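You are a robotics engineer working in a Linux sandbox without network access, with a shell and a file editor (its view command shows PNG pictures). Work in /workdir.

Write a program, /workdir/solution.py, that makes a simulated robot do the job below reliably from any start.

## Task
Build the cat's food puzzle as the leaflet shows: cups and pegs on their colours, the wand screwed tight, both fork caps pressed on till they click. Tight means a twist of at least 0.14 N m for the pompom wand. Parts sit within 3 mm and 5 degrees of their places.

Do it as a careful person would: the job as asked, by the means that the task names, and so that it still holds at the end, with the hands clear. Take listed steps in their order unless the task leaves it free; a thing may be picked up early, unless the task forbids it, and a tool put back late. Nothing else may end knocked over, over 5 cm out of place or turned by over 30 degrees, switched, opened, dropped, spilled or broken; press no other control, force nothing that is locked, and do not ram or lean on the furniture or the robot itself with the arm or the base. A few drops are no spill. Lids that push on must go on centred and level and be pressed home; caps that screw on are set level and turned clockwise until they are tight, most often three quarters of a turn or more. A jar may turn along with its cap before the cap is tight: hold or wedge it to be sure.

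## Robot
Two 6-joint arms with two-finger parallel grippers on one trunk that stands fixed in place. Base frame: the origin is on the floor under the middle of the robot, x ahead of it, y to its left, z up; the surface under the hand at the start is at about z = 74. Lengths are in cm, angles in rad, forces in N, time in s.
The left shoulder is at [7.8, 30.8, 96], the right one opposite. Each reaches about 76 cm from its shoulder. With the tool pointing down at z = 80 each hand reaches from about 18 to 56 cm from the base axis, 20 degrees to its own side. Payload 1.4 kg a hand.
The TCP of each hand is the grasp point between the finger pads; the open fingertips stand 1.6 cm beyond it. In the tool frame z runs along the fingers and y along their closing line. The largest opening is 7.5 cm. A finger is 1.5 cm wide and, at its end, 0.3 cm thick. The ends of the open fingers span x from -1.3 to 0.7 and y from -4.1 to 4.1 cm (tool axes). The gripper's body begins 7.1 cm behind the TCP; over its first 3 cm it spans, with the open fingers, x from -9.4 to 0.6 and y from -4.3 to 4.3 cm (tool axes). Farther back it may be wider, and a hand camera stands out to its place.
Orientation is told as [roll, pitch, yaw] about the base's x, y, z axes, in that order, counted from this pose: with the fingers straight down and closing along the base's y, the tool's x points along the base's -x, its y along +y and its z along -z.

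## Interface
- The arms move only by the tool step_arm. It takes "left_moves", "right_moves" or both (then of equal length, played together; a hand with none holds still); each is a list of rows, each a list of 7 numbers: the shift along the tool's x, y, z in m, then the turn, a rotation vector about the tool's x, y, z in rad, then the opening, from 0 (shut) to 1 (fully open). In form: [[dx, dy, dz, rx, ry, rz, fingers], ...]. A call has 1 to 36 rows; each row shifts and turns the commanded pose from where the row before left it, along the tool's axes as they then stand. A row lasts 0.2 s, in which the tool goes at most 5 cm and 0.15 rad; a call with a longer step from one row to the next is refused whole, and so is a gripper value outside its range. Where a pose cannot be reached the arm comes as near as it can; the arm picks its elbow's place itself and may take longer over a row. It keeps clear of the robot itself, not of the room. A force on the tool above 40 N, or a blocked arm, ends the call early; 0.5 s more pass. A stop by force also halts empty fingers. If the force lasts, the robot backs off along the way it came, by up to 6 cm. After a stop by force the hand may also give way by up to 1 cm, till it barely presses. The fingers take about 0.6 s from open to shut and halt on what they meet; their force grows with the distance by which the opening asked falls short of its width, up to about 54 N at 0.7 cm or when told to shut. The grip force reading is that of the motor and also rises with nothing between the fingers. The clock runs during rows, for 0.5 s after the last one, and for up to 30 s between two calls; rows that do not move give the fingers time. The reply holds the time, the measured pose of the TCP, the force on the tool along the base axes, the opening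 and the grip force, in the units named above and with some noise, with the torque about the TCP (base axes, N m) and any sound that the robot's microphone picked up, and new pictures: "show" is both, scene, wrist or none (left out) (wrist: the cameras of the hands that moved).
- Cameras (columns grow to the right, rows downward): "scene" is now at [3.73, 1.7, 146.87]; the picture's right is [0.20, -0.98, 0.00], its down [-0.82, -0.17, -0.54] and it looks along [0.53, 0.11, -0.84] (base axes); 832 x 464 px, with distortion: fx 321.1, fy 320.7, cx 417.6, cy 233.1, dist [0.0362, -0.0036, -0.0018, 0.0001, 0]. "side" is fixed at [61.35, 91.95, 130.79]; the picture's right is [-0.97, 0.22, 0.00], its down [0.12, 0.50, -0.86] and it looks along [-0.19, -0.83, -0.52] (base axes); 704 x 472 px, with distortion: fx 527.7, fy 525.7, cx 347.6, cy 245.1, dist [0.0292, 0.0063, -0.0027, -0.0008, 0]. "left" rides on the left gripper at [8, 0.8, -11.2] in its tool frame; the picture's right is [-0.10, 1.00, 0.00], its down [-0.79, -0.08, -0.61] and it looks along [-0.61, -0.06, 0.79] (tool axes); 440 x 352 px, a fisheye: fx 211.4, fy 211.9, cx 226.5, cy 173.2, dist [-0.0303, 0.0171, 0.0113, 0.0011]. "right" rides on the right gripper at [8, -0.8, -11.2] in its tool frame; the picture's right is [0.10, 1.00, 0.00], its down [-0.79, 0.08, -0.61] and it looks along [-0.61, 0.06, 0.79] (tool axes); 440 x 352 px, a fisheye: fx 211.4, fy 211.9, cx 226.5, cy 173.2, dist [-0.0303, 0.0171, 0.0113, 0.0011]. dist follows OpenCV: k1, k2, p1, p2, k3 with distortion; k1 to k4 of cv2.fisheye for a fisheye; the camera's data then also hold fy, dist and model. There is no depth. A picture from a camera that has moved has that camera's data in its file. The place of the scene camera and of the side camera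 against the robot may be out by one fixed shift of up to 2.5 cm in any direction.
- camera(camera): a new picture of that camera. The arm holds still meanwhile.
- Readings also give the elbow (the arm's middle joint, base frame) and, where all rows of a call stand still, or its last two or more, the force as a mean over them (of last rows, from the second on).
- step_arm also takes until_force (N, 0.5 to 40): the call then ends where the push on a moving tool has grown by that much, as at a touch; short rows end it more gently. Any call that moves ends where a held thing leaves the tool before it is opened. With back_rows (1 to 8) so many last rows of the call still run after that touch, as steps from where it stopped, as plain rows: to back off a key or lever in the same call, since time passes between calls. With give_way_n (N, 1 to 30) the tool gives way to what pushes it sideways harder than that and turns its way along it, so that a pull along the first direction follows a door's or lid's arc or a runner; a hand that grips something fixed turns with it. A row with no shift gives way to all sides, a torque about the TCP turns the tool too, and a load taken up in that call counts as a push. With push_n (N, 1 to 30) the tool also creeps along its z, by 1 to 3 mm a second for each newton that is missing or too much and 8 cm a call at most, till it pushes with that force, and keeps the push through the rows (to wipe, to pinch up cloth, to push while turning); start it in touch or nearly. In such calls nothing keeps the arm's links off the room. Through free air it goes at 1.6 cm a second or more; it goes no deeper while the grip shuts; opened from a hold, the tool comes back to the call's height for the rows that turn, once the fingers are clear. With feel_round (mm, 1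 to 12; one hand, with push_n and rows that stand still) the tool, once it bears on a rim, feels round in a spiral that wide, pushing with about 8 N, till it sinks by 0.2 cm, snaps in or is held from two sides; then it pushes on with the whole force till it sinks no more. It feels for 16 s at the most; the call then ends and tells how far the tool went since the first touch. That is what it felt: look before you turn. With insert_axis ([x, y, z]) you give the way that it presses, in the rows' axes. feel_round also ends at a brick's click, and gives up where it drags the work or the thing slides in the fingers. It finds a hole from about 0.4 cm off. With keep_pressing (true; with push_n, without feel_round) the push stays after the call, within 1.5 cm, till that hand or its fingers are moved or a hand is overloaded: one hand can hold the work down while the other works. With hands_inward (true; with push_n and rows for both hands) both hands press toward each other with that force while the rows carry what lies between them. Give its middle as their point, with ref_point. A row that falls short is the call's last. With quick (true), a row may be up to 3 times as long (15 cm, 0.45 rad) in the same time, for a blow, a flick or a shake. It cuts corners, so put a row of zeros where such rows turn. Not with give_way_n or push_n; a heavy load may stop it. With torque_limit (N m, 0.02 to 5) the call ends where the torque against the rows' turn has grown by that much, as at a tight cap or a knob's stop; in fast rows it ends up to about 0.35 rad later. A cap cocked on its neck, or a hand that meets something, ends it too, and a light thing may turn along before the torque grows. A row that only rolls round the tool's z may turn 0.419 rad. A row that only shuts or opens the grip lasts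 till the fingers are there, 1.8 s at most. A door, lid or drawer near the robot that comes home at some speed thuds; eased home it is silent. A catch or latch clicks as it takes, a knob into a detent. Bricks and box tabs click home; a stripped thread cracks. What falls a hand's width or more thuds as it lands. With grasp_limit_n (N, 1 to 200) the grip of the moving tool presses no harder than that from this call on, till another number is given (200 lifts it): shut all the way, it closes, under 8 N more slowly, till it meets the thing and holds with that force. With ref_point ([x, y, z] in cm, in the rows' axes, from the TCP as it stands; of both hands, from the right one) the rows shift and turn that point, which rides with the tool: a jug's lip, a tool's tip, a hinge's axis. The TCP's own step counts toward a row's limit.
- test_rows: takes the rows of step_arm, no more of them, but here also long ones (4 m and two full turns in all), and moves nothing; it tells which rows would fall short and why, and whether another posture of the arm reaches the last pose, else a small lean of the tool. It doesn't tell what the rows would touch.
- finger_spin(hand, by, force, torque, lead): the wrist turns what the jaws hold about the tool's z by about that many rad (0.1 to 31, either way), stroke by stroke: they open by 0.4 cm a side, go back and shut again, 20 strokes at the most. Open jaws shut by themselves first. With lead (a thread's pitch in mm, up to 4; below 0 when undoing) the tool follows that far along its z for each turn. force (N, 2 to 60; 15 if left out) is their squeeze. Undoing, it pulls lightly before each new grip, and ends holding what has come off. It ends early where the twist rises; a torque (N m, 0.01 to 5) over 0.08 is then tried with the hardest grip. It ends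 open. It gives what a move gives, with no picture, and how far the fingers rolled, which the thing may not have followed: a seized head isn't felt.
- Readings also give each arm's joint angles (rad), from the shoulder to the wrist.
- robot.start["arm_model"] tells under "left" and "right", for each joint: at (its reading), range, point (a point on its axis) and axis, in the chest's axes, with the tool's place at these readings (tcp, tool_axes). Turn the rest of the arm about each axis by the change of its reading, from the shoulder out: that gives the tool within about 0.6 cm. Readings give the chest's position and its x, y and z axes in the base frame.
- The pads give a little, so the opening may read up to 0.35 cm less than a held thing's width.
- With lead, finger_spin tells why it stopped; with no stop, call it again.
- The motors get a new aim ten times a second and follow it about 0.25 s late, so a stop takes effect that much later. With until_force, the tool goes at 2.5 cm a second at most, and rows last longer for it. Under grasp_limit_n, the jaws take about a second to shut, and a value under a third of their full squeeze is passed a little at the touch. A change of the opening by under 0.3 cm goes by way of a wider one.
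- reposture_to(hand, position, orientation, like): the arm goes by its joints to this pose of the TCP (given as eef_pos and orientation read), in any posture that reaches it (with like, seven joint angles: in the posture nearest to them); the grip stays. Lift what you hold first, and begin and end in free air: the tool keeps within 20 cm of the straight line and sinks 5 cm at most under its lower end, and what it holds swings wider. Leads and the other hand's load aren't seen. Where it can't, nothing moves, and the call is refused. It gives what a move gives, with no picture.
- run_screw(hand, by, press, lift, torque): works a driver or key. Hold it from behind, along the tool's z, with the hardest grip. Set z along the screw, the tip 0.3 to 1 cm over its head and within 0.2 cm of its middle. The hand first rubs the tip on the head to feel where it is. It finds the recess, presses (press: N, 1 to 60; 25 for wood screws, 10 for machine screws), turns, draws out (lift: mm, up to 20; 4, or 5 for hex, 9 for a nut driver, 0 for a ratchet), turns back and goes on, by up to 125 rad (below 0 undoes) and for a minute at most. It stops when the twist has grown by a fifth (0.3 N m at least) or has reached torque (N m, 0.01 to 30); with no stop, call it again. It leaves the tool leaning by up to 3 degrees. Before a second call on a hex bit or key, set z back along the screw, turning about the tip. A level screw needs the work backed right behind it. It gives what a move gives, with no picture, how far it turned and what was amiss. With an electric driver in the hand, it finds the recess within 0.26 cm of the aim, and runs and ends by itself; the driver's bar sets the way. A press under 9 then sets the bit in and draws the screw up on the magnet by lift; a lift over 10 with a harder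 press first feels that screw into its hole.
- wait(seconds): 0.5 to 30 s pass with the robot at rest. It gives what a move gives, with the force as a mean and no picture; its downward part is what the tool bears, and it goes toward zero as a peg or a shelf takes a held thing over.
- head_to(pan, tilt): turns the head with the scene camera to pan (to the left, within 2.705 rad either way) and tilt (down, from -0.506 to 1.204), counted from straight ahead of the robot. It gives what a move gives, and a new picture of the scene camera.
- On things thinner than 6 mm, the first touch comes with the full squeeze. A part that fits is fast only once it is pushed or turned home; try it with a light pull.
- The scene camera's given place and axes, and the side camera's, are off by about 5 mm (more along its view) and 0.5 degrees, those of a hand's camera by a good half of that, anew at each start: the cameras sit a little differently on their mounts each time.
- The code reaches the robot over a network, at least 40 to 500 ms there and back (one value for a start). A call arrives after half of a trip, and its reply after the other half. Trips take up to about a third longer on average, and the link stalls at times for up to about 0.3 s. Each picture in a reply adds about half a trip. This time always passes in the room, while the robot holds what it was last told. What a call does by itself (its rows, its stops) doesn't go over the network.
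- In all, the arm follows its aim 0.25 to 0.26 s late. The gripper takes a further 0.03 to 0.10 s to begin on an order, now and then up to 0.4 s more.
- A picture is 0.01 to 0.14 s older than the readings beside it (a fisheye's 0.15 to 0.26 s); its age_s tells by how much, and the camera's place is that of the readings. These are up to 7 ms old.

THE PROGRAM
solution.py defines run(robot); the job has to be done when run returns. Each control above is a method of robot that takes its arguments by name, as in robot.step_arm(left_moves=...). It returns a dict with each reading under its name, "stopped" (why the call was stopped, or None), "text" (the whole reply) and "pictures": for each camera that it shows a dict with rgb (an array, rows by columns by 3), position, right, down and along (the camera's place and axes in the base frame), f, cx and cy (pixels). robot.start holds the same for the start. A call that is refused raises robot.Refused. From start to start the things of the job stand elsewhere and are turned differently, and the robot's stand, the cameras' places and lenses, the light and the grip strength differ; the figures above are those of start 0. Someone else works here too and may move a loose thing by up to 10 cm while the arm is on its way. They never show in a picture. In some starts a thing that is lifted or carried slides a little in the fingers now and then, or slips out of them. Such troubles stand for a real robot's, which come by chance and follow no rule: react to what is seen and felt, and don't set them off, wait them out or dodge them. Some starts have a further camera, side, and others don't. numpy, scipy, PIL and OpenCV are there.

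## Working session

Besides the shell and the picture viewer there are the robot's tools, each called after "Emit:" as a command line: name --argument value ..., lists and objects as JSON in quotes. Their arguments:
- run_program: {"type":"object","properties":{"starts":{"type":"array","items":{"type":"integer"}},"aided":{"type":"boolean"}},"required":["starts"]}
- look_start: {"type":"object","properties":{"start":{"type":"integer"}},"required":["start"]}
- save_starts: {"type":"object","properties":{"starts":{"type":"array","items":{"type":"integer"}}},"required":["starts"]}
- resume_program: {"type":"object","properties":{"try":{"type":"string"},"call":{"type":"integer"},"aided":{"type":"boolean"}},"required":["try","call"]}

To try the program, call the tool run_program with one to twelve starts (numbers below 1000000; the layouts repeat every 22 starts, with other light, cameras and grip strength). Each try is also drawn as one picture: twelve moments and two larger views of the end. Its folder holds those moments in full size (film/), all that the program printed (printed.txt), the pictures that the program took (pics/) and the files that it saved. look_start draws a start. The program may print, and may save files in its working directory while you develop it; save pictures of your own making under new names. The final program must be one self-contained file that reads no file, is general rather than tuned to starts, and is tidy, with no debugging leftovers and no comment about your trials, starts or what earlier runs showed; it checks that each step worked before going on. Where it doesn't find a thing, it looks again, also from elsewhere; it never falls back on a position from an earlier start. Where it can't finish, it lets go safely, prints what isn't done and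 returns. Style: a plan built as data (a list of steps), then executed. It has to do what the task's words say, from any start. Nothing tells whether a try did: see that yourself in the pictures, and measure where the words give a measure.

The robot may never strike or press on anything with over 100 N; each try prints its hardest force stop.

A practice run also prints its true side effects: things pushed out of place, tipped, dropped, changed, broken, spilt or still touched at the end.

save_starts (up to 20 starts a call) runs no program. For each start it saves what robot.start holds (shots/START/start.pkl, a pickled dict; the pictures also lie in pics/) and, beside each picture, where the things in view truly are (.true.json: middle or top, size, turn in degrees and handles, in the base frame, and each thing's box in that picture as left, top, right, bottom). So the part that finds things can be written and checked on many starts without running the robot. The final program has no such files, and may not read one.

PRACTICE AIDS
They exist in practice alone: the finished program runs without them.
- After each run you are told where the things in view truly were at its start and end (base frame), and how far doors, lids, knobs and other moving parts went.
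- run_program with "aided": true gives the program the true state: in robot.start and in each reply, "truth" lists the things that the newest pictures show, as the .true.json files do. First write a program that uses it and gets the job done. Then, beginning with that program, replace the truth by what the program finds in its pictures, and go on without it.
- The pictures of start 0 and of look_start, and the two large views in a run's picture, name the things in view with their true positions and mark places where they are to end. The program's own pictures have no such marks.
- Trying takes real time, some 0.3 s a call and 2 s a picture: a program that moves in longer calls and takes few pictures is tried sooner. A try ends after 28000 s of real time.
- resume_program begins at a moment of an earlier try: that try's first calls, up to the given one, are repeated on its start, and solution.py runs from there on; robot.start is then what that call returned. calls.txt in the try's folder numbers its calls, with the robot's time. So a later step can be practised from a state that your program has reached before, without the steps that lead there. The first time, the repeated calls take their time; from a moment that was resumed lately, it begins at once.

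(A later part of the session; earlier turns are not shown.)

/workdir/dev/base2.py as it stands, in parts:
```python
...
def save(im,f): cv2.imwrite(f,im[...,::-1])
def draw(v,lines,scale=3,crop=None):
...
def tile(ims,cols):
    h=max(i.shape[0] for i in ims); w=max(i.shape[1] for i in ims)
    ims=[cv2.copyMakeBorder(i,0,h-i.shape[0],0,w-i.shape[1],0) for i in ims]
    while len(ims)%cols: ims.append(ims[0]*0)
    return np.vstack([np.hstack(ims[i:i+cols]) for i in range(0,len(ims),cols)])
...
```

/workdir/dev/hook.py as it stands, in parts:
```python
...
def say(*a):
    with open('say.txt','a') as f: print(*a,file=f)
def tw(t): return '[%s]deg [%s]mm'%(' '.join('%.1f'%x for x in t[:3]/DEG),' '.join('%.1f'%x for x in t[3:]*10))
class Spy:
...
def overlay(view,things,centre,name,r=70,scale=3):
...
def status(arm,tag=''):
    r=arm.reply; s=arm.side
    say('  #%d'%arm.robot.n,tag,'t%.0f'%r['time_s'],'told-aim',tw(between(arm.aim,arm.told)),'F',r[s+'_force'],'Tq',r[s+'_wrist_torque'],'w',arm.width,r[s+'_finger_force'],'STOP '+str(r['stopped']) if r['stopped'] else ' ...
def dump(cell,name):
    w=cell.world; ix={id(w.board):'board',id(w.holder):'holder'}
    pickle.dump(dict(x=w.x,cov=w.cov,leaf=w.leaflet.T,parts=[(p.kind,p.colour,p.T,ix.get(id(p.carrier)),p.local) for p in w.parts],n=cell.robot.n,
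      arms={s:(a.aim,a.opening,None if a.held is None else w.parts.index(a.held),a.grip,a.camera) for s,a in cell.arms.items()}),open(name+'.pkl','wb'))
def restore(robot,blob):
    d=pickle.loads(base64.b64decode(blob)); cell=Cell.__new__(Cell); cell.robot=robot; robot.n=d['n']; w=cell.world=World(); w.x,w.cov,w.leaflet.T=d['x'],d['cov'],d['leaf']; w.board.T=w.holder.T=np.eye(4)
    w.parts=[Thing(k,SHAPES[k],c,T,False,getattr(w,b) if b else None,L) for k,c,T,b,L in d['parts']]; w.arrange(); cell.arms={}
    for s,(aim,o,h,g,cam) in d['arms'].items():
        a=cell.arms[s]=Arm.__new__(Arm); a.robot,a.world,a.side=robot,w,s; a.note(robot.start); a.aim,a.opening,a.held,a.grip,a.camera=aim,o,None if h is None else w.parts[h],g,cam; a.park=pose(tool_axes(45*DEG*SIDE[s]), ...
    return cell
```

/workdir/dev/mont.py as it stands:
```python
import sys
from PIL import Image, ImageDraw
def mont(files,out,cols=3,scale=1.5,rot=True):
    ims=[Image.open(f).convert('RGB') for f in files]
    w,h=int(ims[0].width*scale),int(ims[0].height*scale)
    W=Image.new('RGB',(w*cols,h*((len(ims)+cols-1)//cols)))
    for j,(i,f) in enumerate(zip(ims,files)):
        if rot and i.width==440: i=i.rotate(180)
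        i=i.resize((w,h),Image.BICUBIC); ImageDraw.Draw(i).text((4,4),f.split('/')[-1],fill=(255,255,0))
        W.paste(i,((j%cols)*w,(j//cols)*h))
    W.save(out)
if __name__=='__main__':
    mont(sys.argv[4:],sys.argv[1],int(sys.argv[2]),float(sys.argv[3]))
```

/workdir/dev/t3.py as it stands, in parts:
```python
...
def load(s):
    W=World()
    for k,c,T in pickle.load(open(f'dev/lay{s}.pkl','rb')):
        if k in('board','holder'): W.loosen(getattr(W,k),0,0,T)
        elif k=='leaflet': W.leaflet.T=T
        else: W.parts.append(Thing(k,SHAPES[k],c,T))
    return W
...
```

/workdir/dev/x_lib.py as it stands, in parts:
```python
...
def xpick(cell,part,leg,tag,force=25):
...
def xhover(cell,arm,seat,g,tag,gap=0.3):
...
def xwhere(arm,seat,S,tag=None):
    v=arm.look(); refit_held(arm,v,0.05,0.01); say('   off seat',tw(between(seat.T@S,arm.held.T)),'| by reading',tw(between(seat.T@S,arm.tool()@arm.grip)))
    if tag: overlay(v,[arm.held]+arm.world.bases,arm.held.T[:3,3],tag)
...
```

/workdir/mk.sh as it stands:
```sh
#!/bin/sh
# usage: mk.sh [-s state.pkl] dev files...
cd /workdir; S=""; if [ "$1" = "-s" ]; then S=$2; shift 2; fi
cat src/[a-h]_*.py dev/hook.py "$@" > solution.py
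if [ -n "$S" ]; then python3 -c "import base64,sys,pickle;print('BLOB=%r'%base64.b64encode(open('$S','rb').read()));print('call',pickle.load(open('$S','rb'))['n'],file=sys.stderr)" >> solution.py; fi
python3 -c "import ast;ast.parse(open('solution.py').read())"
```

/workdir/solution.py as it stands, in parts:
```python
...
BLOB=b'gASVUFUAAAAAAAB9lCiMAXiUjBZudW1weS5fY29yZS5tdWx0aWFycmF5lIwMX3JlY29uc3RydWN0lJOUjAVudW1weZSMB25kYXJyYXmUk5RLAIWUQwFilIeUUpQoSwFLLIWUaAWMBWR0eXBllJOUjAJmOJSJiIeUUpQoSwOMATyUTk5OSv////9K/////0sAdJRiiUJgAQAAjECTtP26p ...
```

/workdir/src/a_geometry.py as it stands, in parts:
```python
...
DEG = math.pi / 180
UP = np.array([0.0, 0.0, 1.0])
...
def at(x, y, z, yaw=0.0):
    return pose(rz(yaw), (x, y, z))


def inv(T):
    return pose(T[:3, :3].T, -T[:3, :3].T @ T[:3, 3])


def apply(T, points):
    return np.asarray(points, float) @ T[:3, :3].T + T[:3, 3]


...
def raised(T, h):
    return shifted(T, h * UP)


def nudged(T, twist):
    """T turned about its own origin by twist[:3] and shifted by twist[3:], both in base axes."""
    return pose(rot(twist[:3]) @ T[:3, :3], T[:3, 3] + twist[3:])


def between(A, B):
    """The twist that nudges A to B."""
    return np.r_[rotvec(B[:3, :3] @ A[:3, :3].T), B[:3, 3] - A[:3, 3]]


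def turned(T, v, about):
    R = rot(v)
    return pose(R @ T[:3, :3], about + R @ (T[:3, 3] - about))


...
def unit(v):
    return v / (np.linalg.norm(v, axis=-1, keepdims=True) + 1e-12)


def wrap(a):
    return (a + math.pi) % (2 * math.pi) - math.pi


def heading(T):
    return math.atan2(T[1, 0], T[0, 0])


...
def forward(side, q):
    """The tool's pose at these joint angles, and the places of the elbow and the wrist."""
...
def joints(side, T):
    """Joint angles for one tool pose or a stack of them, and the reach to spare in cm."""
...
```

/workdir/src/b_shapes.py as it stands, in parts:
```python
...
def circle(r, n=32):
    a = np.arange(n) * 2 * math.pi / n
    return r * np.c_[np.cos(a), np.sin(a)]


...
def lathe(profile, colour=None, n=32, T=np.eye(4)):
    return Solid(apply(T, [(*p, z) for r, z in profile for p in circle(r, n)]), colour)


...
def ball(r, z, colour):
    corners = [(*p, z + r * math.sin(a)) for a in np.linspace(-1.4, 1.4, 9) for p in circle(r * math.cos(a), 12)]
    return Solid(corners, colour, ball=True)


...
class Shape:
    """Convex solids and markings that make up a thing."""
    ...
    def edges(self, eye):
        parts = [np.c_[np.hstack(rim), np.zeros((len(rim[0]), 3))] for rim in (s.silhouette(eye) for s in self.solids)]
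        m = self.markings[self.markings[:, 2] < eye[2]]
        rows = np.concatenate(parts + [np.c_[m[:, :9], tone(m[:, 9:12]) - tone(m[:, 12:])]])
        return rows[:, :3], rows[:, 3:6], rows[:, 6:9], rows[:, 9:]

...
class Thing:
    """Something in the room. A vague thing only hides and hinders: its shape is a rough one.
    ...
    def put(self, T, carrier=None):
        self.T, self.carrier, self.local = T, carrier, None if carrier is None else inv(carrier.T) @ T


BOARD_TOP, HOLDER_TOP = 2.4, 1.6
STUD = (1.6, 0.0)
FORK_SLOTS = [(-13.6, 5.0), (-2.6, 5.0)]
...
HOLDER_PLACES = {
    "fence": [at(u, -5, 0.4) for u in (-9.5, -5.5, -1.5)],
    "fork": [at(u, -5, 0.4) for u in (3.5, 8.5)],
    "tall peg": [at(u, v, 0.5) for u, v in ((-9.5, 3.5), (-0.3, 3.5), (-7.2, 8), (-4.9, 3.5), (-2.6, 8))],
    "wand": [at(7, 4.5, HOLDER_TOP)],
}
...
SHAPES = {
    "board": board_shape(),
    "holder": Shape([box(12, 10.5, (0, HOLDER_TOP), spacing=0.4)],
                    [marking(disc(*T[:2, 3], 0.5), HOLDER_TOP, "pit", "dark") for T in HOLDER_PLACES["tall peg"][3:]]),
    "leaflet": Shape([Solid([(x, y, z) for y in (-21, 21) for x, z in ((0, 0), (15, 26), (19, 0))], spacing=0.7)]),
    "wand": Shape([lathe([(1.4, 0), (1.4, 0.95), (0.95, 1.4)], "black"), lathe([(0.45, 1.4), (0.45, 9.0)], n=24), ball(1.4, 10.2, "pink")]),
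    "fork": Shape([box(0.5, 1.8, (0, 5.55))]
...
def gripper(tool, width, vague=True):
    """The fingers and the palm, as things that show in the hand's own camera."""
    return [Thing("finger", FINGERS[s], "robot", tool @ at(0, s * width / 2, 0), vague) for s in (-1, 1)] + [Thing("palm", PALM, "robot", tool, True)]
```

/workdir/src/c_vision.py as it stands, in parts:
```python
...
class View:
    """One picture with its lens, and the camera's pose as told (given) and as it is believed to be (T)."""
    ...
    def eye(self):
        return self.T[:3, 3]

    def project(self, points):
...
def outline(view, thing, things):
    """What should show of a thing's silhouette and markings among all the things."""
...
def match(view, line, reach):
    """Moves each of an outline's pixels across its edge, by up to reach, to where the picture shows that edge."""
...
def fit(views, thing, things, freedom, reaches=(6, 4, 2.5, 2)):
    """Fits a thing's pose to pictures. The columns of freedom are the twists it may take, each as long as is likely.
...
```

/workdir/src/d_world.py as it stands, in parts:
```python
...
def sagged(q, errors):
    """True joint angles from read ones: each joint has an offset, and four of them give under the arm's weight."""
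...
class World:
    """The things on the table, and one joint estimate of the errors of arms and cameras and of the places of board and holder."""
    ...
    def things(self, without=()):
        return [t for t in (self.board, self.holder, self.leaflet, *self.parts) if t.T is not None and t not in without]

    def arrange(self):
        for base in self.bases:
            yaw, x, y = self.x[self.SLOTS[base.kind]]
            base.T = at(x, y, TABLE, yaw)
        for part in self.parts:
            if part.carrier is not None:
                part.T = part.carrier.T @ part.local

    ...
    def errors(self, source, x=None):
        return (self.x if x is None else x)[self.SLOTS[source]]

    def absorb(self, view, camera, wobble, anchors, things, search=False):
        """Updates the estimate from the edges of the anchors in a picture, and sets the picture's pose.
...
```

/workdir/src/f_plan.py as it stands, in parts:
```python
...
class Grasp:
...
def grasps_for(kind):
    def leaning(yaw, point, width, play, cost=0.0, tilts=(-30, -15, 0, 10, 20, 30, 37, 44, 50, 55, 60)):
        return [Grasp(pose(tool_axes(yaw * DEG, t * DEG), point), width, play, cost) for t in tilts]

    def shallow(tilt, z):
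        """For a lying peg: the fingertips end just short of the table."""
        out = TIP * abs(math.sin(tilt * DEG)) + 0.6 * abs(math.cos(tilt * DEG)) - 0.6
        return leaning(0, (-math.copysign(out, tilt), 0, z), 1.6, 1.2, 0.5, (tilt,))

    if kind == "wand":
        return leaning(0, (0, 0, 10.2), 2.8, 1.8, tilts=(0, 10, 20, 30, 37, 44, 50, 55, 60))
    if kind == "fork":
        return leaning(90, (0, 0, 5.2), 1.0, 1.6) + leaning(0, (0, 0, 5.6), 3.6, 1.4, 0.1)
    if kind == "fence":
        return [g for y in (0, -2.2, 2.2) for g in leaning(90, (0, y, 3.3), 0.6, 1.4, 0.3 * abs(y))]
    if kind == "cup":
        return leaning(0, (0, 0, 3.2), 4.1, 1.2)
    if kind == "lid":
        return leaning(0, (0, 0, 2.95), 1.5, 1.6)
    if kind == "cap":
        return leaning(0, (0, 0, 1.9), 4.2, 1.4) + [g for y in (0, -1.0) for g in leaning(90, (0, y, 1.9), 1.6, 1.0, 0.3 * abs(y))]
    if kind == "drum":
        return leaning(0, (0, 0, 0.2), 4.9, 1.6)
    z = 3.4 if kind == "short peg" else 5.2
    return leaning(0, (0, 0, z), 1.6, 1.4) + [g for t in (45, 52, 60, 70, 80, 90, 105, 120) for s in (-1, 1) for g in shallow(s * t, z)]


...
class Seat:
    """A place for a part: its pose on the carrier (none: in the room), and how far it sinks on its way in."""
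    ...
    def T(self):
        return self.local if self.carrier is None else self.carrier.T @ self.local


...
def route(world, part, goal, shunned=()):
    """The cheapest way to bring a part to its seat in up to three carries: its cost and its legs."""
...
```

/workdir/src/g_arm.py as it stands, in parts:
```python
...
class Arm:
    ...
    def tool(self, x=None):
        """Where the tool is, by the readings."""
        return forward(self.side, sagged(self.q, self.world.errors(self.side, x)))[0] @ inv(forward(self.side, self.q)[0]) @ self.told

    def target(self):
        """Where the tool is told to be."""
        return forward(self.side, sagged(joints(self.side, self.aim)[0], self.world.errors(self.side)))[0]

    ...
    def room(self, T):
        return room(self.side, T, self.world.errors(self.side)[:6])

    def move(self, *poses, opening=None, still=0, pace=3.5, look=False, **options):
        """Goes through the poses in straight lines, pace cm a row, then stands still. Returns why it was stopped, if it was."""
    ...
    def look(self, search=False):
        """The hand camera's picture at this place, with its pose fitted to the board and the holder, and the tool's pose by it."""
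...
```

```bash
cd /workdir; cut -c1-260 runs/009_start9/say.txt; python3 dev/mont.py v/m.png 4 0.8 runs/009_start9/o_*.jpg
```

```text
PICK wand right tilt 30 [ 48.94 -32.42  85.8 ] room 16.4
  #25 pre t149 told-aim [0.1 0.2 0.1]deg [0.3 0.4 0.4]mm F [-1.8, 0.1, -0.7] Tq [0.0, 0.01, -0.01] w 4.61 0.1 
   part [ 0.73 88.  ] [0.0 0.0 0.0]deg [-0.6 0.8 0.0]mm err [-0.5 0.2 0.3]deg [-3.2 -0.1 -43.2]mm [(78, 117), (91, 106)]
  #26 pre t151 told-aim [0.1 -0.1 0.1]deg [0.2 -0.0 1.4]mm F [-0.3, 0.0, 1.1] Tq [-0.01, 0.03, -0.01] w 4.61 0.1 
   part [  0.7 101. ] [0.0 0.0 0.0]deg [-0.4 -0.1 0.0]mm err [0.0 0.2 -0.1]deg [-0.4 -0.8 0.1]mm [(57, 90), (91, 110)]
  #27 shut t154 told-aim [0.1 -0.1 0.1]deg [0.1 0.4 0.4]mm F [0.3, -0.4, 0.7] Tq [0.03, 0.06, -0.01] w 2.63 31.5 
   held [ 0.78 90.  ] [-0.4 0.5 0.0]deg [0.2 -0.9 0.3]mm score 0.68 [(55, 88), (89, 105)]
  #28 up t156 told-aim [0.1 0.1 0.1]deg [-0.0 0.4 -1.0]mm F [-0.4, -0.1, -1.4] Tq [-0.04, 0.02, -0.01] w 2.63 31.2 
   held [ 0.67 77.  ] [-0.1 -0.2 0.0]deg [1.0 0.1 -0.9]mm score 0.61 [(76, 116), (95, 108)]
PLACE cost 0.3 [44.86  4.22 86.65] room 8.1
  #29 hover t164 told-aim [-0.1 0.1 0.3]deg [-1.3 -0.0 1.1]mm F [0.7, -0.5, -0.1] Tq [0.02, 0.02, -0.01] w 2.63 31.6 
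   held [ 0.56 64.  ] [0.0 -0.0 0.0]deg [0.1 0.3 0.1]mm score 0.56 [(441, 444), (7, 9)]
   err [0.2 0.1 -0.6]deg [1.3 -0.5 -18.8]mm
  #30 hover t166 told-aim [0.6 -0.6 0.3]deg [1.5 3.0 3.9]mm F [1.1, 2.0, 4.3] Tq [-0.06, 0.06, -0.02] w 2.63 31.7 
   held [ 0.52 60.  ] [0.1 0.1 0.0]deg [-0.1 0.2 0.1]mm score 0.48 [(448, 454), (0, 0)]
   err [-0.8 0.7 -0.1]deg [-4.7 -4.8 -2.8]mm
  #31 hover t168 told-aim [1.6 -1.5 0.4]deg [4.2 6.1 6.6]mm F [-0.7, -0.1, 3.4] Tq [0.03, 0.0, -0.01] w 2.63 31.0 
   held [ 0.53 62.  ] [-0.1 0.2 0.0]deg [-0.2 -0.1 0.0]mm score 0.50 [(448, 455), (0, 0)]
   err [-1.0 0.7 -0.1]deg [-4.5 -4.6 -2.8]mm
  #32 hover t169 told-aim [2.5 -2.1 0.5]deg [7.1 8.9 9.1]mm F [0.5, 0.5, 4.9] Tq [-0.03, 0.02, -0.01] w 2.63 31.6 
   held [ 0.53 62.  ] [-0.0 0.1 0.0]deg [-0.1 -0.0 -0.0]mm score 0.49 [(451, 457), (0, 0)]
   err [-0.9 0.6 -0.1]deg [-4.3 -4.5 -2.8]mm
  #33 hover t171 told-aim [3.3 -2.6 0.3]deg [9.1 12.4 11.9]mm F [-0.5, -0.6, 4.7] Tq [0.06, -0.04, 0.04] w 2.63 30.7 
   held [ 0.53 62.  ] [-0.0 0.1 0.0]deg [-0.0 -0.0 -0.0]mm score 0.50 [(450, 458), (0, 0)]
   err [-0.8 0.6 0.2]deg [-4.3 -4.4 -2.8]mm
  #34 down t172 told-aim [0.0 0.0 0.0]deg [0.0 0.0 0.0]mm F [-1.1, -0.6, -0.1] Tq [0.03, -0.03, 0.0] w 2.63 31.1 STOP stopped in row 2 (right hand): the force on the tool changed by as much as was asked; the commanded pose now lies on the row's line, as far al
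     z 1.94
  #35 still t173 told-aim [-0.1 0.1 0.0]deg [-0.1 -0.2 -0.2]mm F [0.2, -0.1, 0.4] Tq [0.05, 0.0, 0.02] w 2.63 31.4 
     z 1.92
   held [ 0.53 62.  ] [-0.2 0.2 0.0]deg [-0.4 -0.3 -0.1]mm score 0.49 [(437, 442), (0, 0)]
   off seat [0.9 -0.6 -0.2]deg [4.7 5.1 18.7]mm | by reading [1.0 -0.5 -0.2]deg [4.3 5.8 19.1]mm
[-70, -60, -50, -40, -30, -20, -10, 0, 10, 20, 30, 40, 50, 60, 70]
  #37 turn t178 told-aim [-0.1 -0.7 -0.3]deg [2.6 0.3 1.9]mm F [-0.7, -2.1, 1.8] Tq [0.01, -0.02, -0.03] w 2.63 31.5 
     z 1.95
   held [ 0.67 79.  ] [-0.1 0.2 0.0]deg [-0.3 -0.1 0.2]mm score 0.63 [(385, 395), (105, 105)]
   off seat [0.6 -1.6 -50.4]deg [11.1 -0.8 19.2]mm | by reading [0.7 -1.6 -50.4]deg [11.2 0.1 19.6]mm
   now -50
  #39 open t181 told-aim [-0.8 -0.1 -0.3]deg [0.0 -1.7 -1.2]mm F [-0.8, -0.2, 0.2] Tq [0.03, 0.02, 0.03] w 4.62 0.1 
   stands [0.03 4.  ] [1.3 -0.2 -0.0]deg [0.1 -0.0 -2.0]mm [(510, 559), (0, 0)]
  #41 shut t189 told-aim [-0.4 0.4 -0.2]deg [-0.7 -1.7 -1.8]mm F [-2.0, -1.6, -0.3] Tq [0.04, 0.02, 0.0] w 0.01 8.5 
  #42 turn t194 told-aim [-0.5 0.4 0.1]deg [-0.8 -1.9 -2.2]mm F [1.5, 1.5, 1.5] Tq [0.0, -0.01, -0.07] w 0.01 8.7 
     z -0.37
   held [0.06 6.  ] [-0.1 -0.2 0.0]deg [0.6 -0.3 0.1]mm score 0.04 [(391, 414), (109, 109)]
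   off seat [-0.1 -2.3 -99.7]deg [0.9 -6.8 -4.9]mm | by reading [0.1 -2.3 -99.7]deg [1.5 -5.9 -4.0]mm
   now -50
  #44 open t197 told-aim [-0.6 0.4 0.0]deg [-0.7 -1.8 -2.3]mm F [-0.2, -0.3, -0.2] Tq [0.01, 0.01, 0.03] w 4.58 0.0 
   stands [0.04 5.  ] [0.9 -1.2 0.0]deg [0.2 -0.2 -2.3]mm [(511, 556), (0, 0)]
  #46 shut t205 told-aim [-0.6 0.4 0.1]deg [-1.6 -1.2 -1.9]mm F [-0.3, -0.2, -1.0] Tq [0.01, 0.01, 0.03] w 0.02 16.2 
  #47 turn t210 told-aim [-0.3 0.3 0.3]deg [-0.3 -1.4 -1.5]mm F [-0.5, -0.6, 0.9] Tq [0.02, 0.02, 0.04] w 0.02 17.2 
     z -0.34
   held [0.03 3.  ] [-0.1 0.0 -0.0]deg [-0.1 -0.2 -0.0]mm score 0.02 [(386, 405), (109, 109)]
   off seat [-1.0 -2.6 -99.8]deg [1.4 -6.7 -3.9]mm | by reading [-0.9 -2.6 -99.7]deg [1.5 -5.5 -3.5]mm
   now -50
  #49 open t213 told-aim [-0.3 0.4 -0.0]deg [-0.4 -1.7 -1.8]mm F [-0.9, -2.3, -0.1] Tq [0.01, 0.03, 0.01] w 4.58 0.1 
   stands [0.04 6.  ] [1.2 -0.6 0.0]deg [0.1 0.0 -1.4]mm [(498, 544), (0, 0)]
  #51 shut t221 told-aim [-0.5 0.6 -0.1]deg [-1.8 -1.5 -2.4]mm F [0.5, 1.0, 0.5] Tq [-0.03, -0.01, 0.01] w 0.01 14.8 
  #52 turn t226 told-aim [-0.3 0.4 0.2]deg [-1.0 -1.4 -0.7]mm F [-0.8, -1.3, -0.3] Tq [0.04, 0.0, -0.02] w 0.01 14.6 
     z -0.13
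   held [0.02 2.  ] [-0.1 0.0 0.0]deg [-0.0 -0.4 0.0]mm score 0.02 [(394, 414), (108, 108)]
   off seat [-0.6 -2.4 -99.7]deg [0.7 -7.3 -1.9]mm | by reading [-0.5 -2.4 -99.7]deg [0.9 -6.4 -1.4]mm
   now -50
  #54 open t229 told-aim [-0.6 0.4 0.0]deg [-1.5 -2.1 -2.1]mm F [0.6, -0.1, 0.0] Tq [0.0, -0.01, 0.02] w 4.58 0.0 
   stands [0.03 4.  ] [1.8 1.5 0.0]deg [0.5 0.1 -0.9]mm [(507, 551), (0, 0)]
  #56 shut t237 told-aim [-0.4 0.3 -0.2]deg [-1.3 -1.7 -2.2]mm F [-0.6, -0.2, -1.5] Tq [-0.02, 0.02, 0.02] w 0.0 11.9 
  #57 turn t242 told-aim [-0.3 0.3 0.3]deg [-0.3 -2.0 -1.2]mm F [-0.6, -1.2, -1.2] Tq [0.02, 0.0, 0.03] w 0.0 11.0 
     z -0.15
   held [0.01 1.  ] [-0.0 -0.0 0.0]deg [0.1 -0.1 0.0]mm score 0.01 [(388, 412), (107, 107)]
   off seat [2.0 -1.2 -99.5]deg [2.1 -7.0 -2.0]mm | by reading [2.2 -1.1 -99.5]deg [2.3 -5.9 -1.4]mm
   now -50
  #59 open t245 told-aim [-0.5 0.5 -0.0]deg [-1.0 -2.5 -2.8]mm F [1.5, 1.1, 0.0] Tq [-0.02, 0.0, -0.01] w 4.61 0.1 
   stands [0.04 5.  ] [2.1 0.9 0.0]deg [0.5 0.1 -1.0]mm [(495, 539), (0, 0)]
  #61 shut t253 told-aim [-0.5 0.3 -0.3]deg [-1.0 -1.5 -1.2]mm F [-3.2, -0.9, 0.5] Tq [0.03, -0.01, 0.01] w 0.09 0.1 
  #62 turn t258 told-aim [-0.3 0.4 -0.0]deg [-0.9 -2.1 -1.1]mm F [-0.5, -0.3, 0.4] Tq [-0.03, -0.01, -0.01] w 0.09 0.0 
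     z -0.25
   held [0.02 2.  ] [0.1 -0.0 -0.0]deg [0.1 0.4 0.0]mm score 0.02 [(390, 414), (107, 107)]
   off seat [1.9 -1.7 -99.7]deg [2.0 -6.1 -2.8]mm | by reading [2.0 -1.6 -99.7]deg [1.8 -5.3 -2.5]mm
   now -50
  #64 open t261 told-aim [-0.4 0.4 0.1]deg [-1.0 -2.2 -1.8]mm F [0.6, -0.9, 0.3] Tq [0.01, 0.0, -0.02] w 4.54 0.1 
   stands [0.03 4.  ] [1.7 -0.1 -0.0]deg [0.5 -0.0 -1.4]mm [(512, 554), (0, 0)]
  #66 shut t269 told-aim [-0.5 0.5 -0.0]deg [-1.4 -2.0 -2.3]mm F [-1.2, -0.4, -0.1] Tq [0.0, 0.0, -0.05] w 0.03 18.2 
```

```bash
cd /workdir && python3 dev/mont.py v/m.png 4 1.0 runs/009_start9/o_w{a,b,c,d,t0,s0,t1,s1}.jpg; grep STOP runs/009_start9/say.txt | cut -c130-800; cat runs/009_start9/printed.txt | head
```

```text
row 2 (right hand): the force on the tool changed by as much as was asked; the commanded pose now lies on the row's line, as far along as the tool got
```

View /workdir/v/m.png

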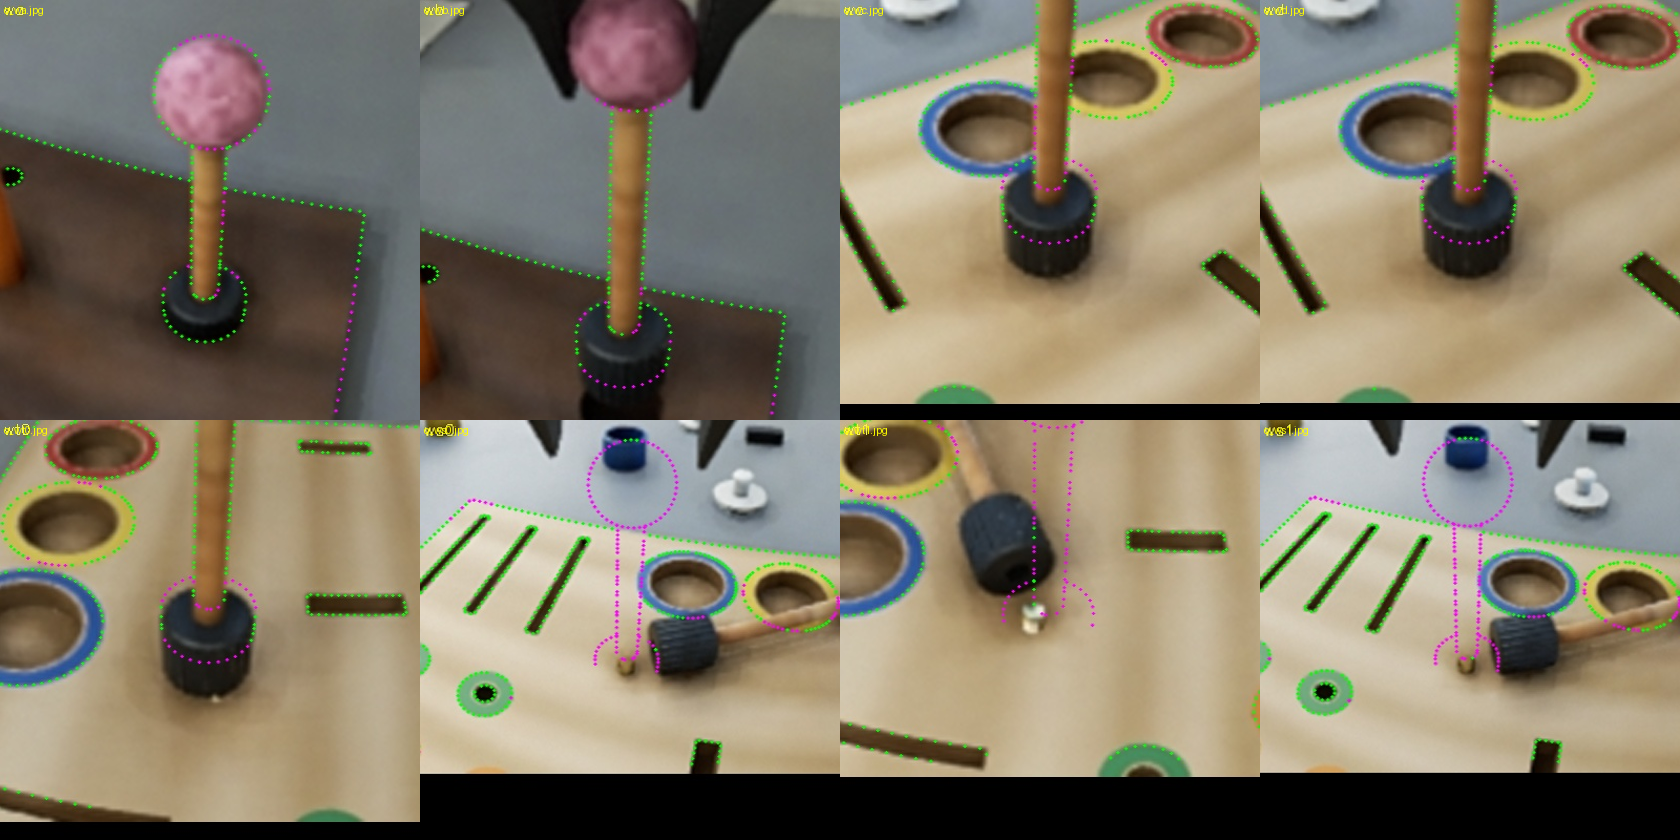

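```bash
cd /workdir && ls runs/009_start9/pics | grep png | tr '\n' ' '; cat runs/009_start9/pics/$(ls runs/009_start9/pics | grep json | tail -1); cat > dev/off.py <<'EOF'
exec(open('/workdir/dev/base2.py').read())
def world_of(f):
    d=pickle.load(open(f,'rb')); w=World(); w.x,w.cov,w.leaflet.T=d['x'],d['cov'],d['leaf']; w.board.T=w.holder.T=np.eye(4)
    w.parts=[Thing(k,SHAPES[k],c,T,False,getattr(w,b) if b else None,L) for k,c,T,b,L in d['parts']]; w.arrange(); w.d=d; return w
def picture(f):
    j=json.load(open(f[:-4]+'.json')); j['rgb']=cv2.imread(f)[...,::-1].copy(); return View(j)
def anchored(W,f,hide=()):
    """camera pose of a saved wrist picture, fitted to board and holder"""
    v=picture(f); side='left' if 'left' in f else 'right'; cam=W.d['arms'][side][4]
    told=v.given@inv(cam); q=joints(side,told)[0]; e=W.errors(side); mount=nudged(cam,e[10:])
    x,cov=W.x.copy(),W.cov.copy(); T=forward(side,sagged(q,e))[0]@mount
    v.counts=W.absorb(v,lambda x:T,np.diag([.005]*3+[.2]*3)**2,W.bases,W.things(without=hide),True)
    W.x,W.cov=x,cov; W.arrange(); v.tool=v.T@inv(mount); return v
EOF
```

```text
042_right.png 044_right.png 045_right.png 046_right.png 047_right.png 049_right.png 050_right.png 051_right.png 052_right.png 056_right.png 058_right.png 060_right.png 064_right.png 067_right.png 071_right.png 073_right.png 077_right.png 079_right.png 083_right.png 085_right.png 089_right.png 091_right.png {"position": [45.68, -5.58, 94.22], "right": [-0.9913, -0.0846, -0.1011], "down": [-0.1209, 0.2779, 0.9529], "along": [-0.0525, 0.9568, -0.2858], "f": 211.4, "cx": 226.5, "cy": 173.2, "fy": 211.9, "dist": [-0.0303, 0.0171, 0.0113, 0.0011], "model": "fisheye", "age_s": 0.211}
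```

```bash
cd /workdir && cat > dev/w1.py <<'EOF'
exec(open('/workdir/dev/off.py').read())
W=world_of('runs/009_start9/hoverw.pkl'); wand=W.parts[0]
SHAPES['wand']=Shape([lathe([(1.4, 0), (1.4, 2.2), (1.25, 2.4)], "black"), lathe([(0.45, 2.4), (0.45, 10.3)], n=24), ball(1.35, 11.4, "pink")]); wand.shape=SHAPES['wand']
ims=[]
for n in ('042','044','046','047','058','064'):
    v=anchored(W,f'runs/009_start9/pics/{n}_right.png',[wand]); print(n,v.counts)
    if n<'045': wand.T=W.holder.T@at(7,4.5,0.4)
    elif n<'050': wand.T=v.tool@W.d['arms']['right'][3]@at(0,0,-1.2)
    else: wand.T=W.board.T@at(*STUD,2.4)
    things=W.things()+gripper(v.tool,2.63 if '045'<n<'050' else 4.6)
    if n<'050':
        T0=wand.T; print(fit([v],wand,things,np.diag([.01,.01,0.001,.1,.1,.1])),between(T0,wand.T))
        ims.append(draw(v,[match(v,outline(v,wand,things),2)],3,(v.project(wand.middle),100)))
    else:
        stud=Thing('s',Shape([lathe([(0.35,0),(0.35,0.8)],'steel',16)]),'steel',wand.T); l=outline(v,stud,[]); l.found[:]=1
        ims.append(draw(v,[l],12,(v.project(stud.middle),25)))
save(tile(ims,3),'v/a.png')
EOF
python3 dev/w1.py
```

```text
042 [(75, 116), (93, 111)]
(0.8240740740740741, 89) [-0.007 -0.004  0.     0.059  0.092 -0.104]
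044 [(59, 89), (92, 111)]
(0.6861313868613139, 94) [-0.005  0.009  0.     0.016  0.097 -0.022]
046 [(79, 119), (97, 111)]
(0.676923076923077, 88) [-0.003  0.009  0.     0.101 -0.032 -0.041]
047 [(450, 489), (7, 9)]
(0.6153846153846154, 80) [-0.001  0.007  0.     0.085  0.063 -0.04 ]
058 [(391, 404), (105, 105)]
064 [(406, 428), (109, 109)]
```

View /workdir/v/a.png

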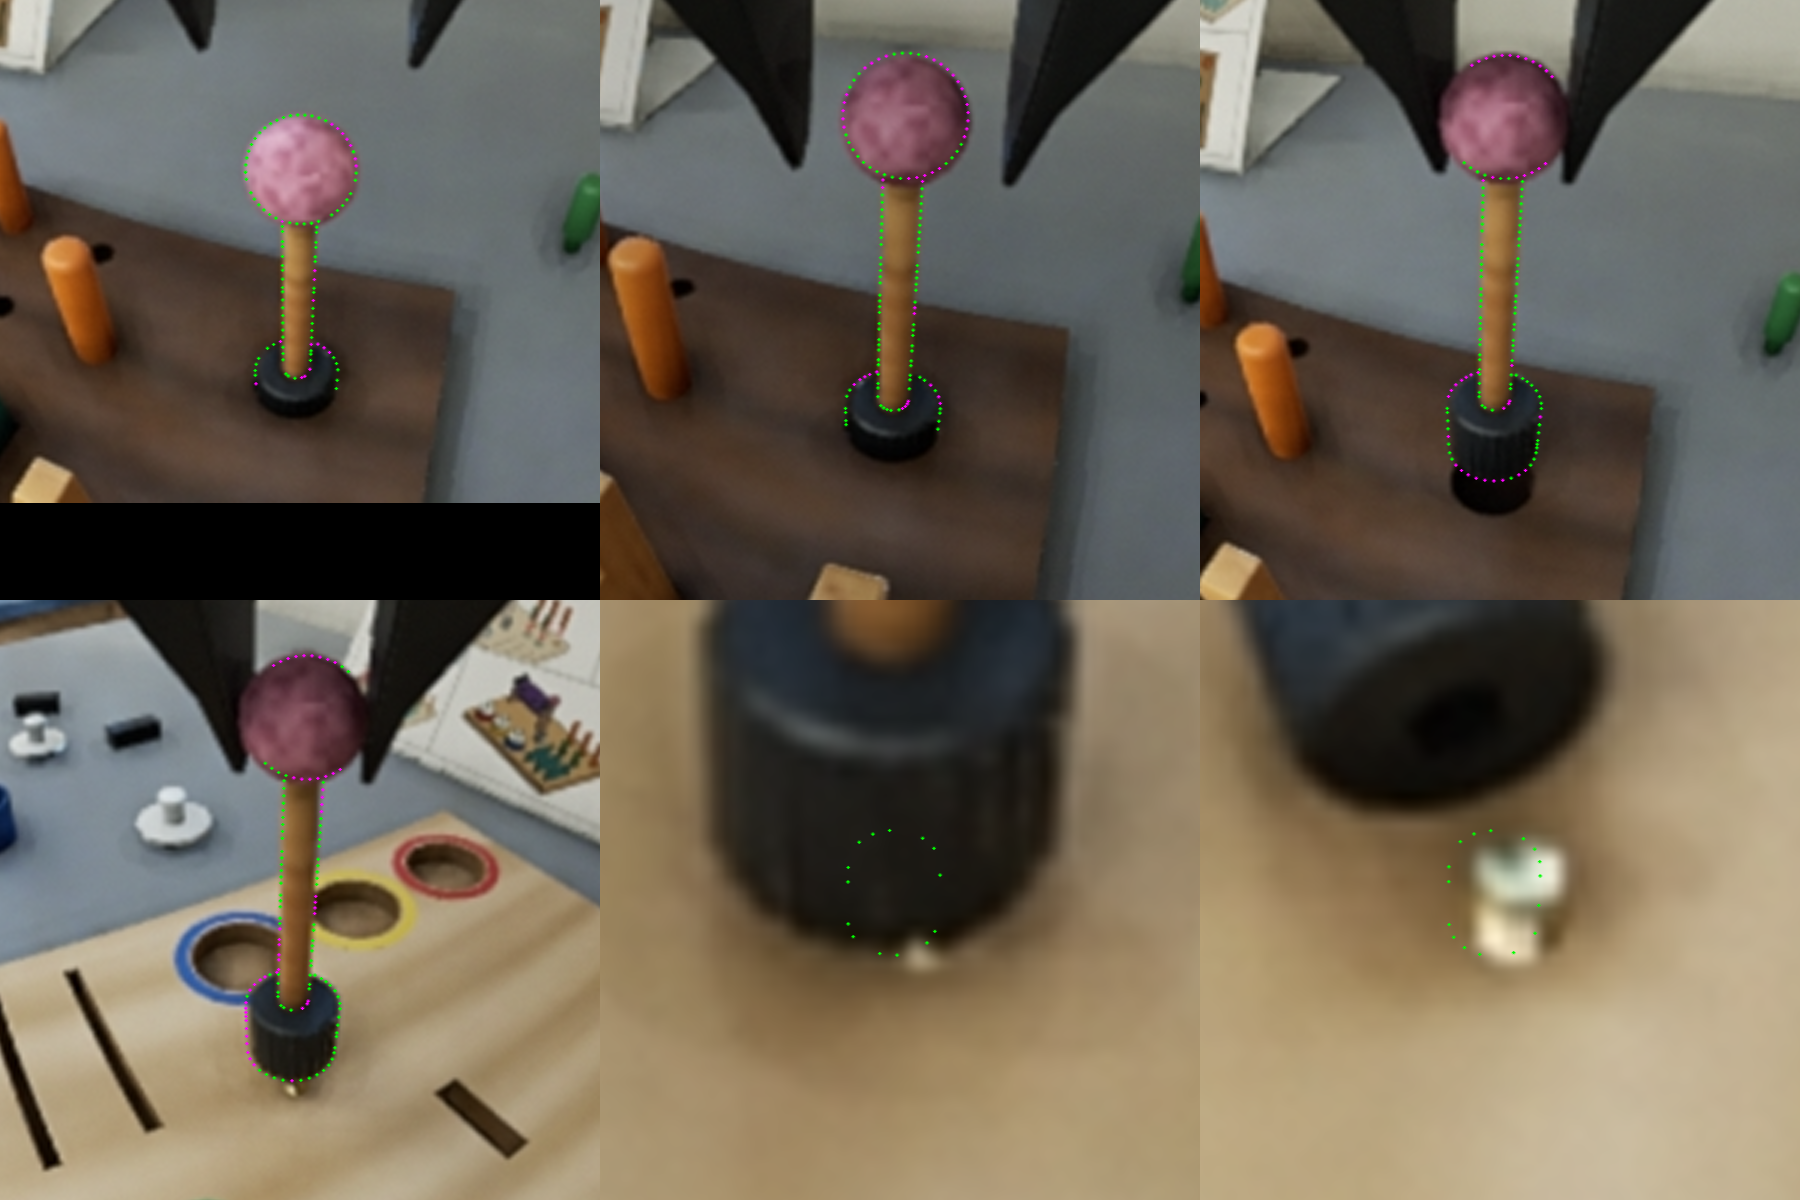

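```bash
cd /workdir && cat >> dev/off.py <<'EOF'
from scipy.spatial import cKDTree
def dimfit(make,d0,sd,groups,colour,rounds=3):
    """groups: [(T0, freedom, [(view, other things)])]"""
    keys=list(sd); x=np.zeros(len(keys)+sum(g[1].shape[1] for g in groups))
    def unpack(x):
        d=dict(d0); d.update({k:d0[k]+sd[k]*x[i] for i,k in enumerate(keys)}); i=len(keys); Ts=[]
        for T,F,_ in groups: Ts.append(nudged(T,F@x[i:i+F.shape[1]])); i+=F.shape[1]
        return d,Ts
    for reach in (4,2.5,2)[-rounds:]:
        d,Ts=unpack(x); sh=make(d); obs=[]
        for gi,(g,T) in enumerate(zip(groups,Ts)):
            for v,things in g[2]:
                l=match(v,outline(v,Thing('x',sh,colour,T),things),reach); obs.append((gi,v,l,v.project(apply(T,l.points))[l.found]))
        def res(x):
            d,Ts=unpack(x); sh=make(d); out=[x]
            for gi,v,l,p0 in obs:
                if not len(p0): continue
                P,t,o,_=sh.edges(apply(inv(Ts[gi]),v.eye)); P=apply(Ts[gi],P); px=v.project(P); n=unit((v.project(P+0.02*t@Ts[gi][:3,:3].T)-px)[:,::-1]*[1,-1]); n*=np.sign(np.sum(n*(v.project(P+0.02*o@Ts[gi][:3,:3].T)-px),1))[:,None]
                j=cKDTree(np.c_[px,6*n]).query(np.c_[p0,6*l.normals[l.found]])[1]
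                out.append(np.sum((px[j]-l.pixels[l.found])*n[j],1)/0.6)
            return np.concatenate(out)
        r=least_squares(res,x+1e-9,loss='soft_l1',max_nfev=8,jac=lambda x:(lambda f:np.array([(res(x+0.03*e)-f)/0.03 for e in np.eye(len(x))]).T)(res(x))); x=r.x
    d,Ts=unpack(x); e=np.sqrt(np.diag(np.linalg.inv(r.jac.T@r.jac)))
    print({k:'%.2f+-%.2f'%(d[k],e[i]*sd[k]) for i,k in enumerate(keys)},'rms px %.2f'%(0.6*np.median(abs(r.fun))*1.48))
    return d,Ts
EOF
cat > dev/w2.py <<'EOF'
exec(open('/workdir/dev/off.py').read())
W=world_of('runs/009_start9/hoverw.pkl'); wand=W.parts[0]
make=lambda d:Shape([lathe([(d['r'], 0), (d['r'], d['h']-.1), (d['r']-.1, d['h'])], "black"), lathe([(d['s'], d['h']), (d['s'], d['z']-1.1)], n=24), ball(d['b'], d['z'], "pink")])
d0=dict(r=1.35,h=2.4,s=.45,z=11.4,b=1.35); V={}
for n in '042 044 046 047 049 051 056 058 060 064 067 071 073'.split():
    v=V[n]=anchored(W,f'runs/009_start9/pics/{n}_right.png',[wand])
oth=lambda v,w:W.things(without=[wand])+gripper(v.tool,w)
G=W.d['arms']['right'][3]@at(0,0,-1.2)
groups=[(W.holder.T@at(7,4.5,0.4),np.diag([.005,.005,0.001,.2,.2,.05]),[(V[n],oth(V[n],4.6)) for n in ('042','044')])]
groups+=[(V[n].tool@G,np.diag([.01,.01,0.001,.1,.1,.1]),[(V[n],oth(V[n],2.63))]) for n in ('046','047','049','051','056','058')]
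d,Ts=dimfit(make,d0,dict(r=.1,h=.2,s=.05,z=.2,b=.1),groups,'fork')
print((inv(W.holder.T)@Ts[0])[:3,3]); print([(inv(W.board.T)@T)[:3,3] for T in Ts[2:]])
ims=[]
for n in ('060','064','067','071','073'):
    v=V[n]; im=draw(v,[],14,(v.project(apply(W.board.T,(1.6,0,2.8))),14)); c=v.project(apply(W.board.T,(1.6,0,2.8))); o=(c*14).astype(int)-14*14
    im=np.ascontiguousarray(im[::-1,::-1])
    for col,p in (((255,0,0),(1.6,0)),((0,0,255),(1.6,0.2)),((0,255,0),(1.8,0))):
        for z in (2.4,3.2):
            q=(v.project(apply(W.board.T,(*p,z)))+.5)*14-.5-o; cv2.circle(im,tuple(int(a) for a in q),3,col,-1)
    ims.append(im[::-1,::-1])
save(tile(ims,5),'v/a.png')
EOF
time python3 dev/w2.py
```

```text
{'r': '1.35+-0.01', 'h': '2.40+-0.04', 's': '0.45+-0.00', 'z': '11.40+-0.03', 'b': '1.35+-0.01'} rms px 1.05
[7.  4.5 0.4]
[array([1.751, 0.032, 4.677]), array([ 1.235, -0.52 ,  3.07 ]), array([ 1.242, -0.516,  3.073]), array([ 1.203, -0.646,  3.077]), array([ 0.4  , -0.185,  3.115])]
real	1m16.500s
user	1m12.714s
sys	0m1.925s
```

```bash
cd /workdir && python3 - <<'EOF'
s=open('dev/off.py').read()
a=s.index("        r=least_squares"); b=s.index("    return d,Ts\n",a)
s=s[:a]+'''        f=res(x); J=np.array([(res(x+0.1*e)-f)/0.1 for e in np.eye(len(x))]).T; dx=np.zeros(len(x))
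        for _ in range(8):
            w=1/(1+(f+J@dx)**2); w[:len(x)]=1; H=J.T@(J*w[:,None]); dx=-np.linalg.solve(H,J.T@(w*f))
        x=x+dx; f=f+J@dx
    d,Ts=unpack(x); e=np.sqrt(np.diag(np.linalg.inv(H)))
    print({k:'%.2f+-%.2f'%(d[k],e[i]*sd[k]) for i,k in enumerate(keys)},'rms px %.2f'%(0.6*np.median(abs(f))*1.48))
'''+s[b:]
s=s.replace("def anchored(W,f,hide=()):","def anchored(W,f,hide=()):\n    c='/tmp/anch_'+f.replace('/','_')+'.pkl'\n    if os.path.exists(c):\n        v=picture(f); v.T,v.tool,v.counts=pickle.load(open(c,'rb')); return v\n    v=anchored_(W,f,hide); pickle.dump((v.T,v.tool,v.counts),open(c,'wb')); return v\ndef anchored_(W,f,hide=()):")
open('dev/off.py','w').write(s)
EOF
time python3 dev/w2.py
```

```text
{'r': '1.35+-0.01', 'h': '2.42+-0.03', 's': '0.41+-0.00', 'z': '11.65+-0.03', 'b': '1.30+-0.01'} rms px 0.42
[6.917 4.358 0.304]
[array([ 1.618, -0.044,  4.528]), array([ 1.495, -0.141,  2.969]), array([ 1.5  , -0.139,  2.957]), array([ 1.49 , -0.264,  2.981]), array([ 0.991, -0.141,  3.118])]
real	0m21.515s
user	0m20.067s
sys	0m1.620s
```

View /workdir/v/a.png

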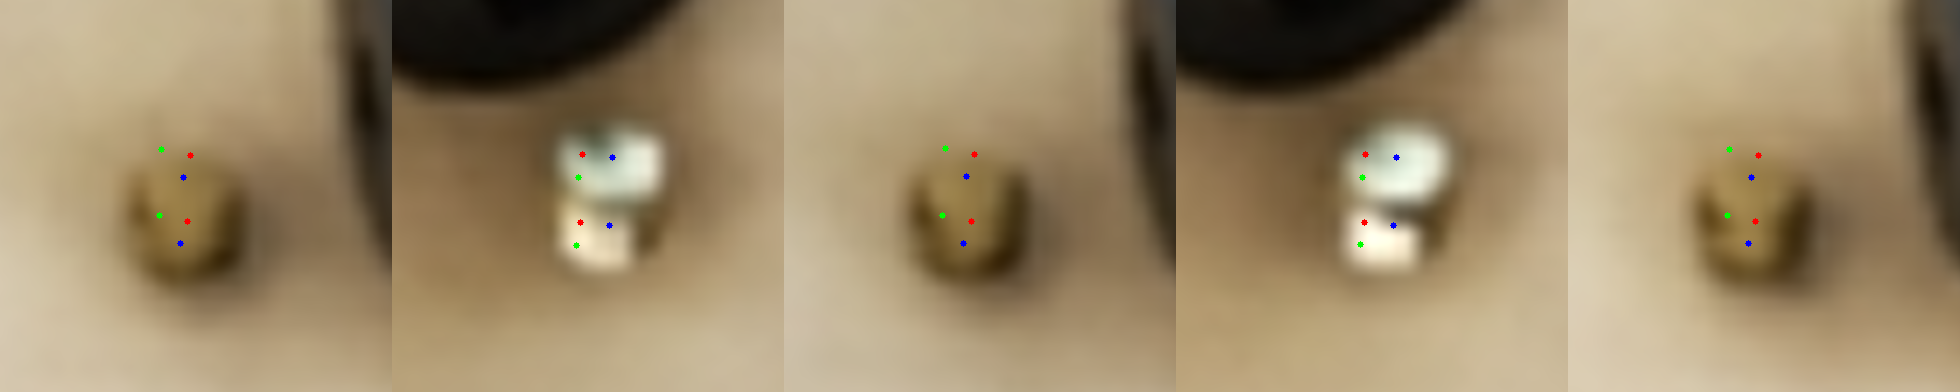

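```bash
cd /workdir && python3 - <<'EOF'
s=open('src/b_shapes.py').read()
s=s.replace('STUD = (1.6, 0.0)','STUD = (1.6, 0.2)').replace('"wand": [at(7, 4.5, HOLDER_TOP)]','"wand": [at(7, 4.4, 0.35)]')
s=s.replace('lathe([(1.4, 0), (1.4, 0.95), (0.95, 1.4)], "black"), lathe([(0.45, 1.4), (0.45, 9.0)], n=24), ball(1.4, 10.2, "pink")','lathe([(1.35, 0), (1.35, 2.3), (1.25, 2.4)], "black"), lathe([(0.41, 2.4), (0.41, 10.5)], n=24), ball(1.3, 11.65, "pink")')
open('src/b_shapes.py','w').write(s)
s=open('src/f_plan.py').read()
s=s.replace('leaning(0, (0, 0, 10.2), 2.8, 1.8,','leaning(0, (0, 0, 11.65), 2.6, 1.8,')
open('src/f_plan.py','w').write(s)
s=open('dev/hook.py').read()
s=s.replace("'F',r[s+'_force']","'dq',np.round((arm.q-joints(s,arm.aim)[0])/DEG,1),'F',r[s+'_force']")
s=s.replace("w.parts=[Thing(k,SHAPES[k],c,T,False,getattr(w,b) if b else None,L)","w.parts=[Thing(k,SHAPES[k],c,T,False,getattr(w,b) if b else None,HOLDER_PLACES['wand'][0] if k=='wand' and b=='holder' else L)")
open('dev/hook.py','w').write(s)
EOF
cat > dev/x2.py <<'EOF'
def run(robot):
    cell=restore(Spy(robot),BLOB); W=cell.world
    try:
        B=BOARD_TOP
        seat=Seat(at(*STUD,B),W.board,0.8); part=W.parts[0]
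        cost,legs=route(W,part,seat); leg=legs[0]; g=leg.grasp
        arm=xpick(cell,part,leg,'w',force=30); S,v=xhover(cell,arm,seat,g,'w'); dump(cell,'hoverw')
        z=lambda: say('     z %.2f'%((arm.tool()@arm.grip)[2,3]-seat.T[2,3]))
        for j in range(4):
            arm.move(raised(arm.target(),-0.3),pace=0.15,still=2); status(arm,'down'); z()
            if arm.reply[arm.side+'_force'][2]>3: break
        say(arm.reply['text'])
        xwhere(arm,seat,S,'wd'); dump(cell,'onstud')
        if part.T[2,3]-seat.T[2,3]>0.6: return
        about=seat.T[:3,3]
        yaws=[a for a in range(-120,121,10) if arm.room(turned(arm.target(),UP*a*DEG,about))>1]; say(yaws)
        hi,lo=min(max(yaws),50),max(min(yaws),-50); T0=arm.target(); cur=0
        for k in range(7):
            st=arm.move(*[turned(T0,UP*a*DEG,about) for a in range(cur-5,lo-1,-5)],torque_limit=0.2,still=2); status(arm,'turn'); z()
            xwhere(arm,seat,S,'wt%d'%k)
            now=round(math.degrees(wrap(heading(arm.target())-heading(T0)))); say('   now',now)
            arm.move(opening=g.width+g.play,still=2); status(arm,'open'); arm.held=None; part.put(seat.T@S,seat.carrier)
            arm.move(*[turned(T0,UP*a*DEG,about) for a in range(now+5,hi+1,5)],look=True); cur=hi
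            v=arm.look(); T1=part.T; r=fit([v],part,v.things,np.diag([.05,.05,.001,.1,.1,.4])); say('   stands',np.round(r,2),tw(between(T1,part.T)),v.counts); overlay(v,[part]+W.bases,part.T[:3,3]+3*UP,'ws%d'%k,r=100,scale=2)
            if st or r[0]<0.3: break
            dump(cell,'open%d'%k)
            arm.move(opening=0,still=1,grasp_limit_n=30); status(arm,'shut'); arm.held=part; arm.grip=inv(arm.tool())@part.T; S=inv(seat.T)@at(*seat.T[:3,3],heading(part.T))
    except Exception: say(traceback.format_exc())
EOF
./mk.sh -s runs/008_start9/begin.pkl dev/x_lib.py dev/x2.py
```

```text
call 24
```

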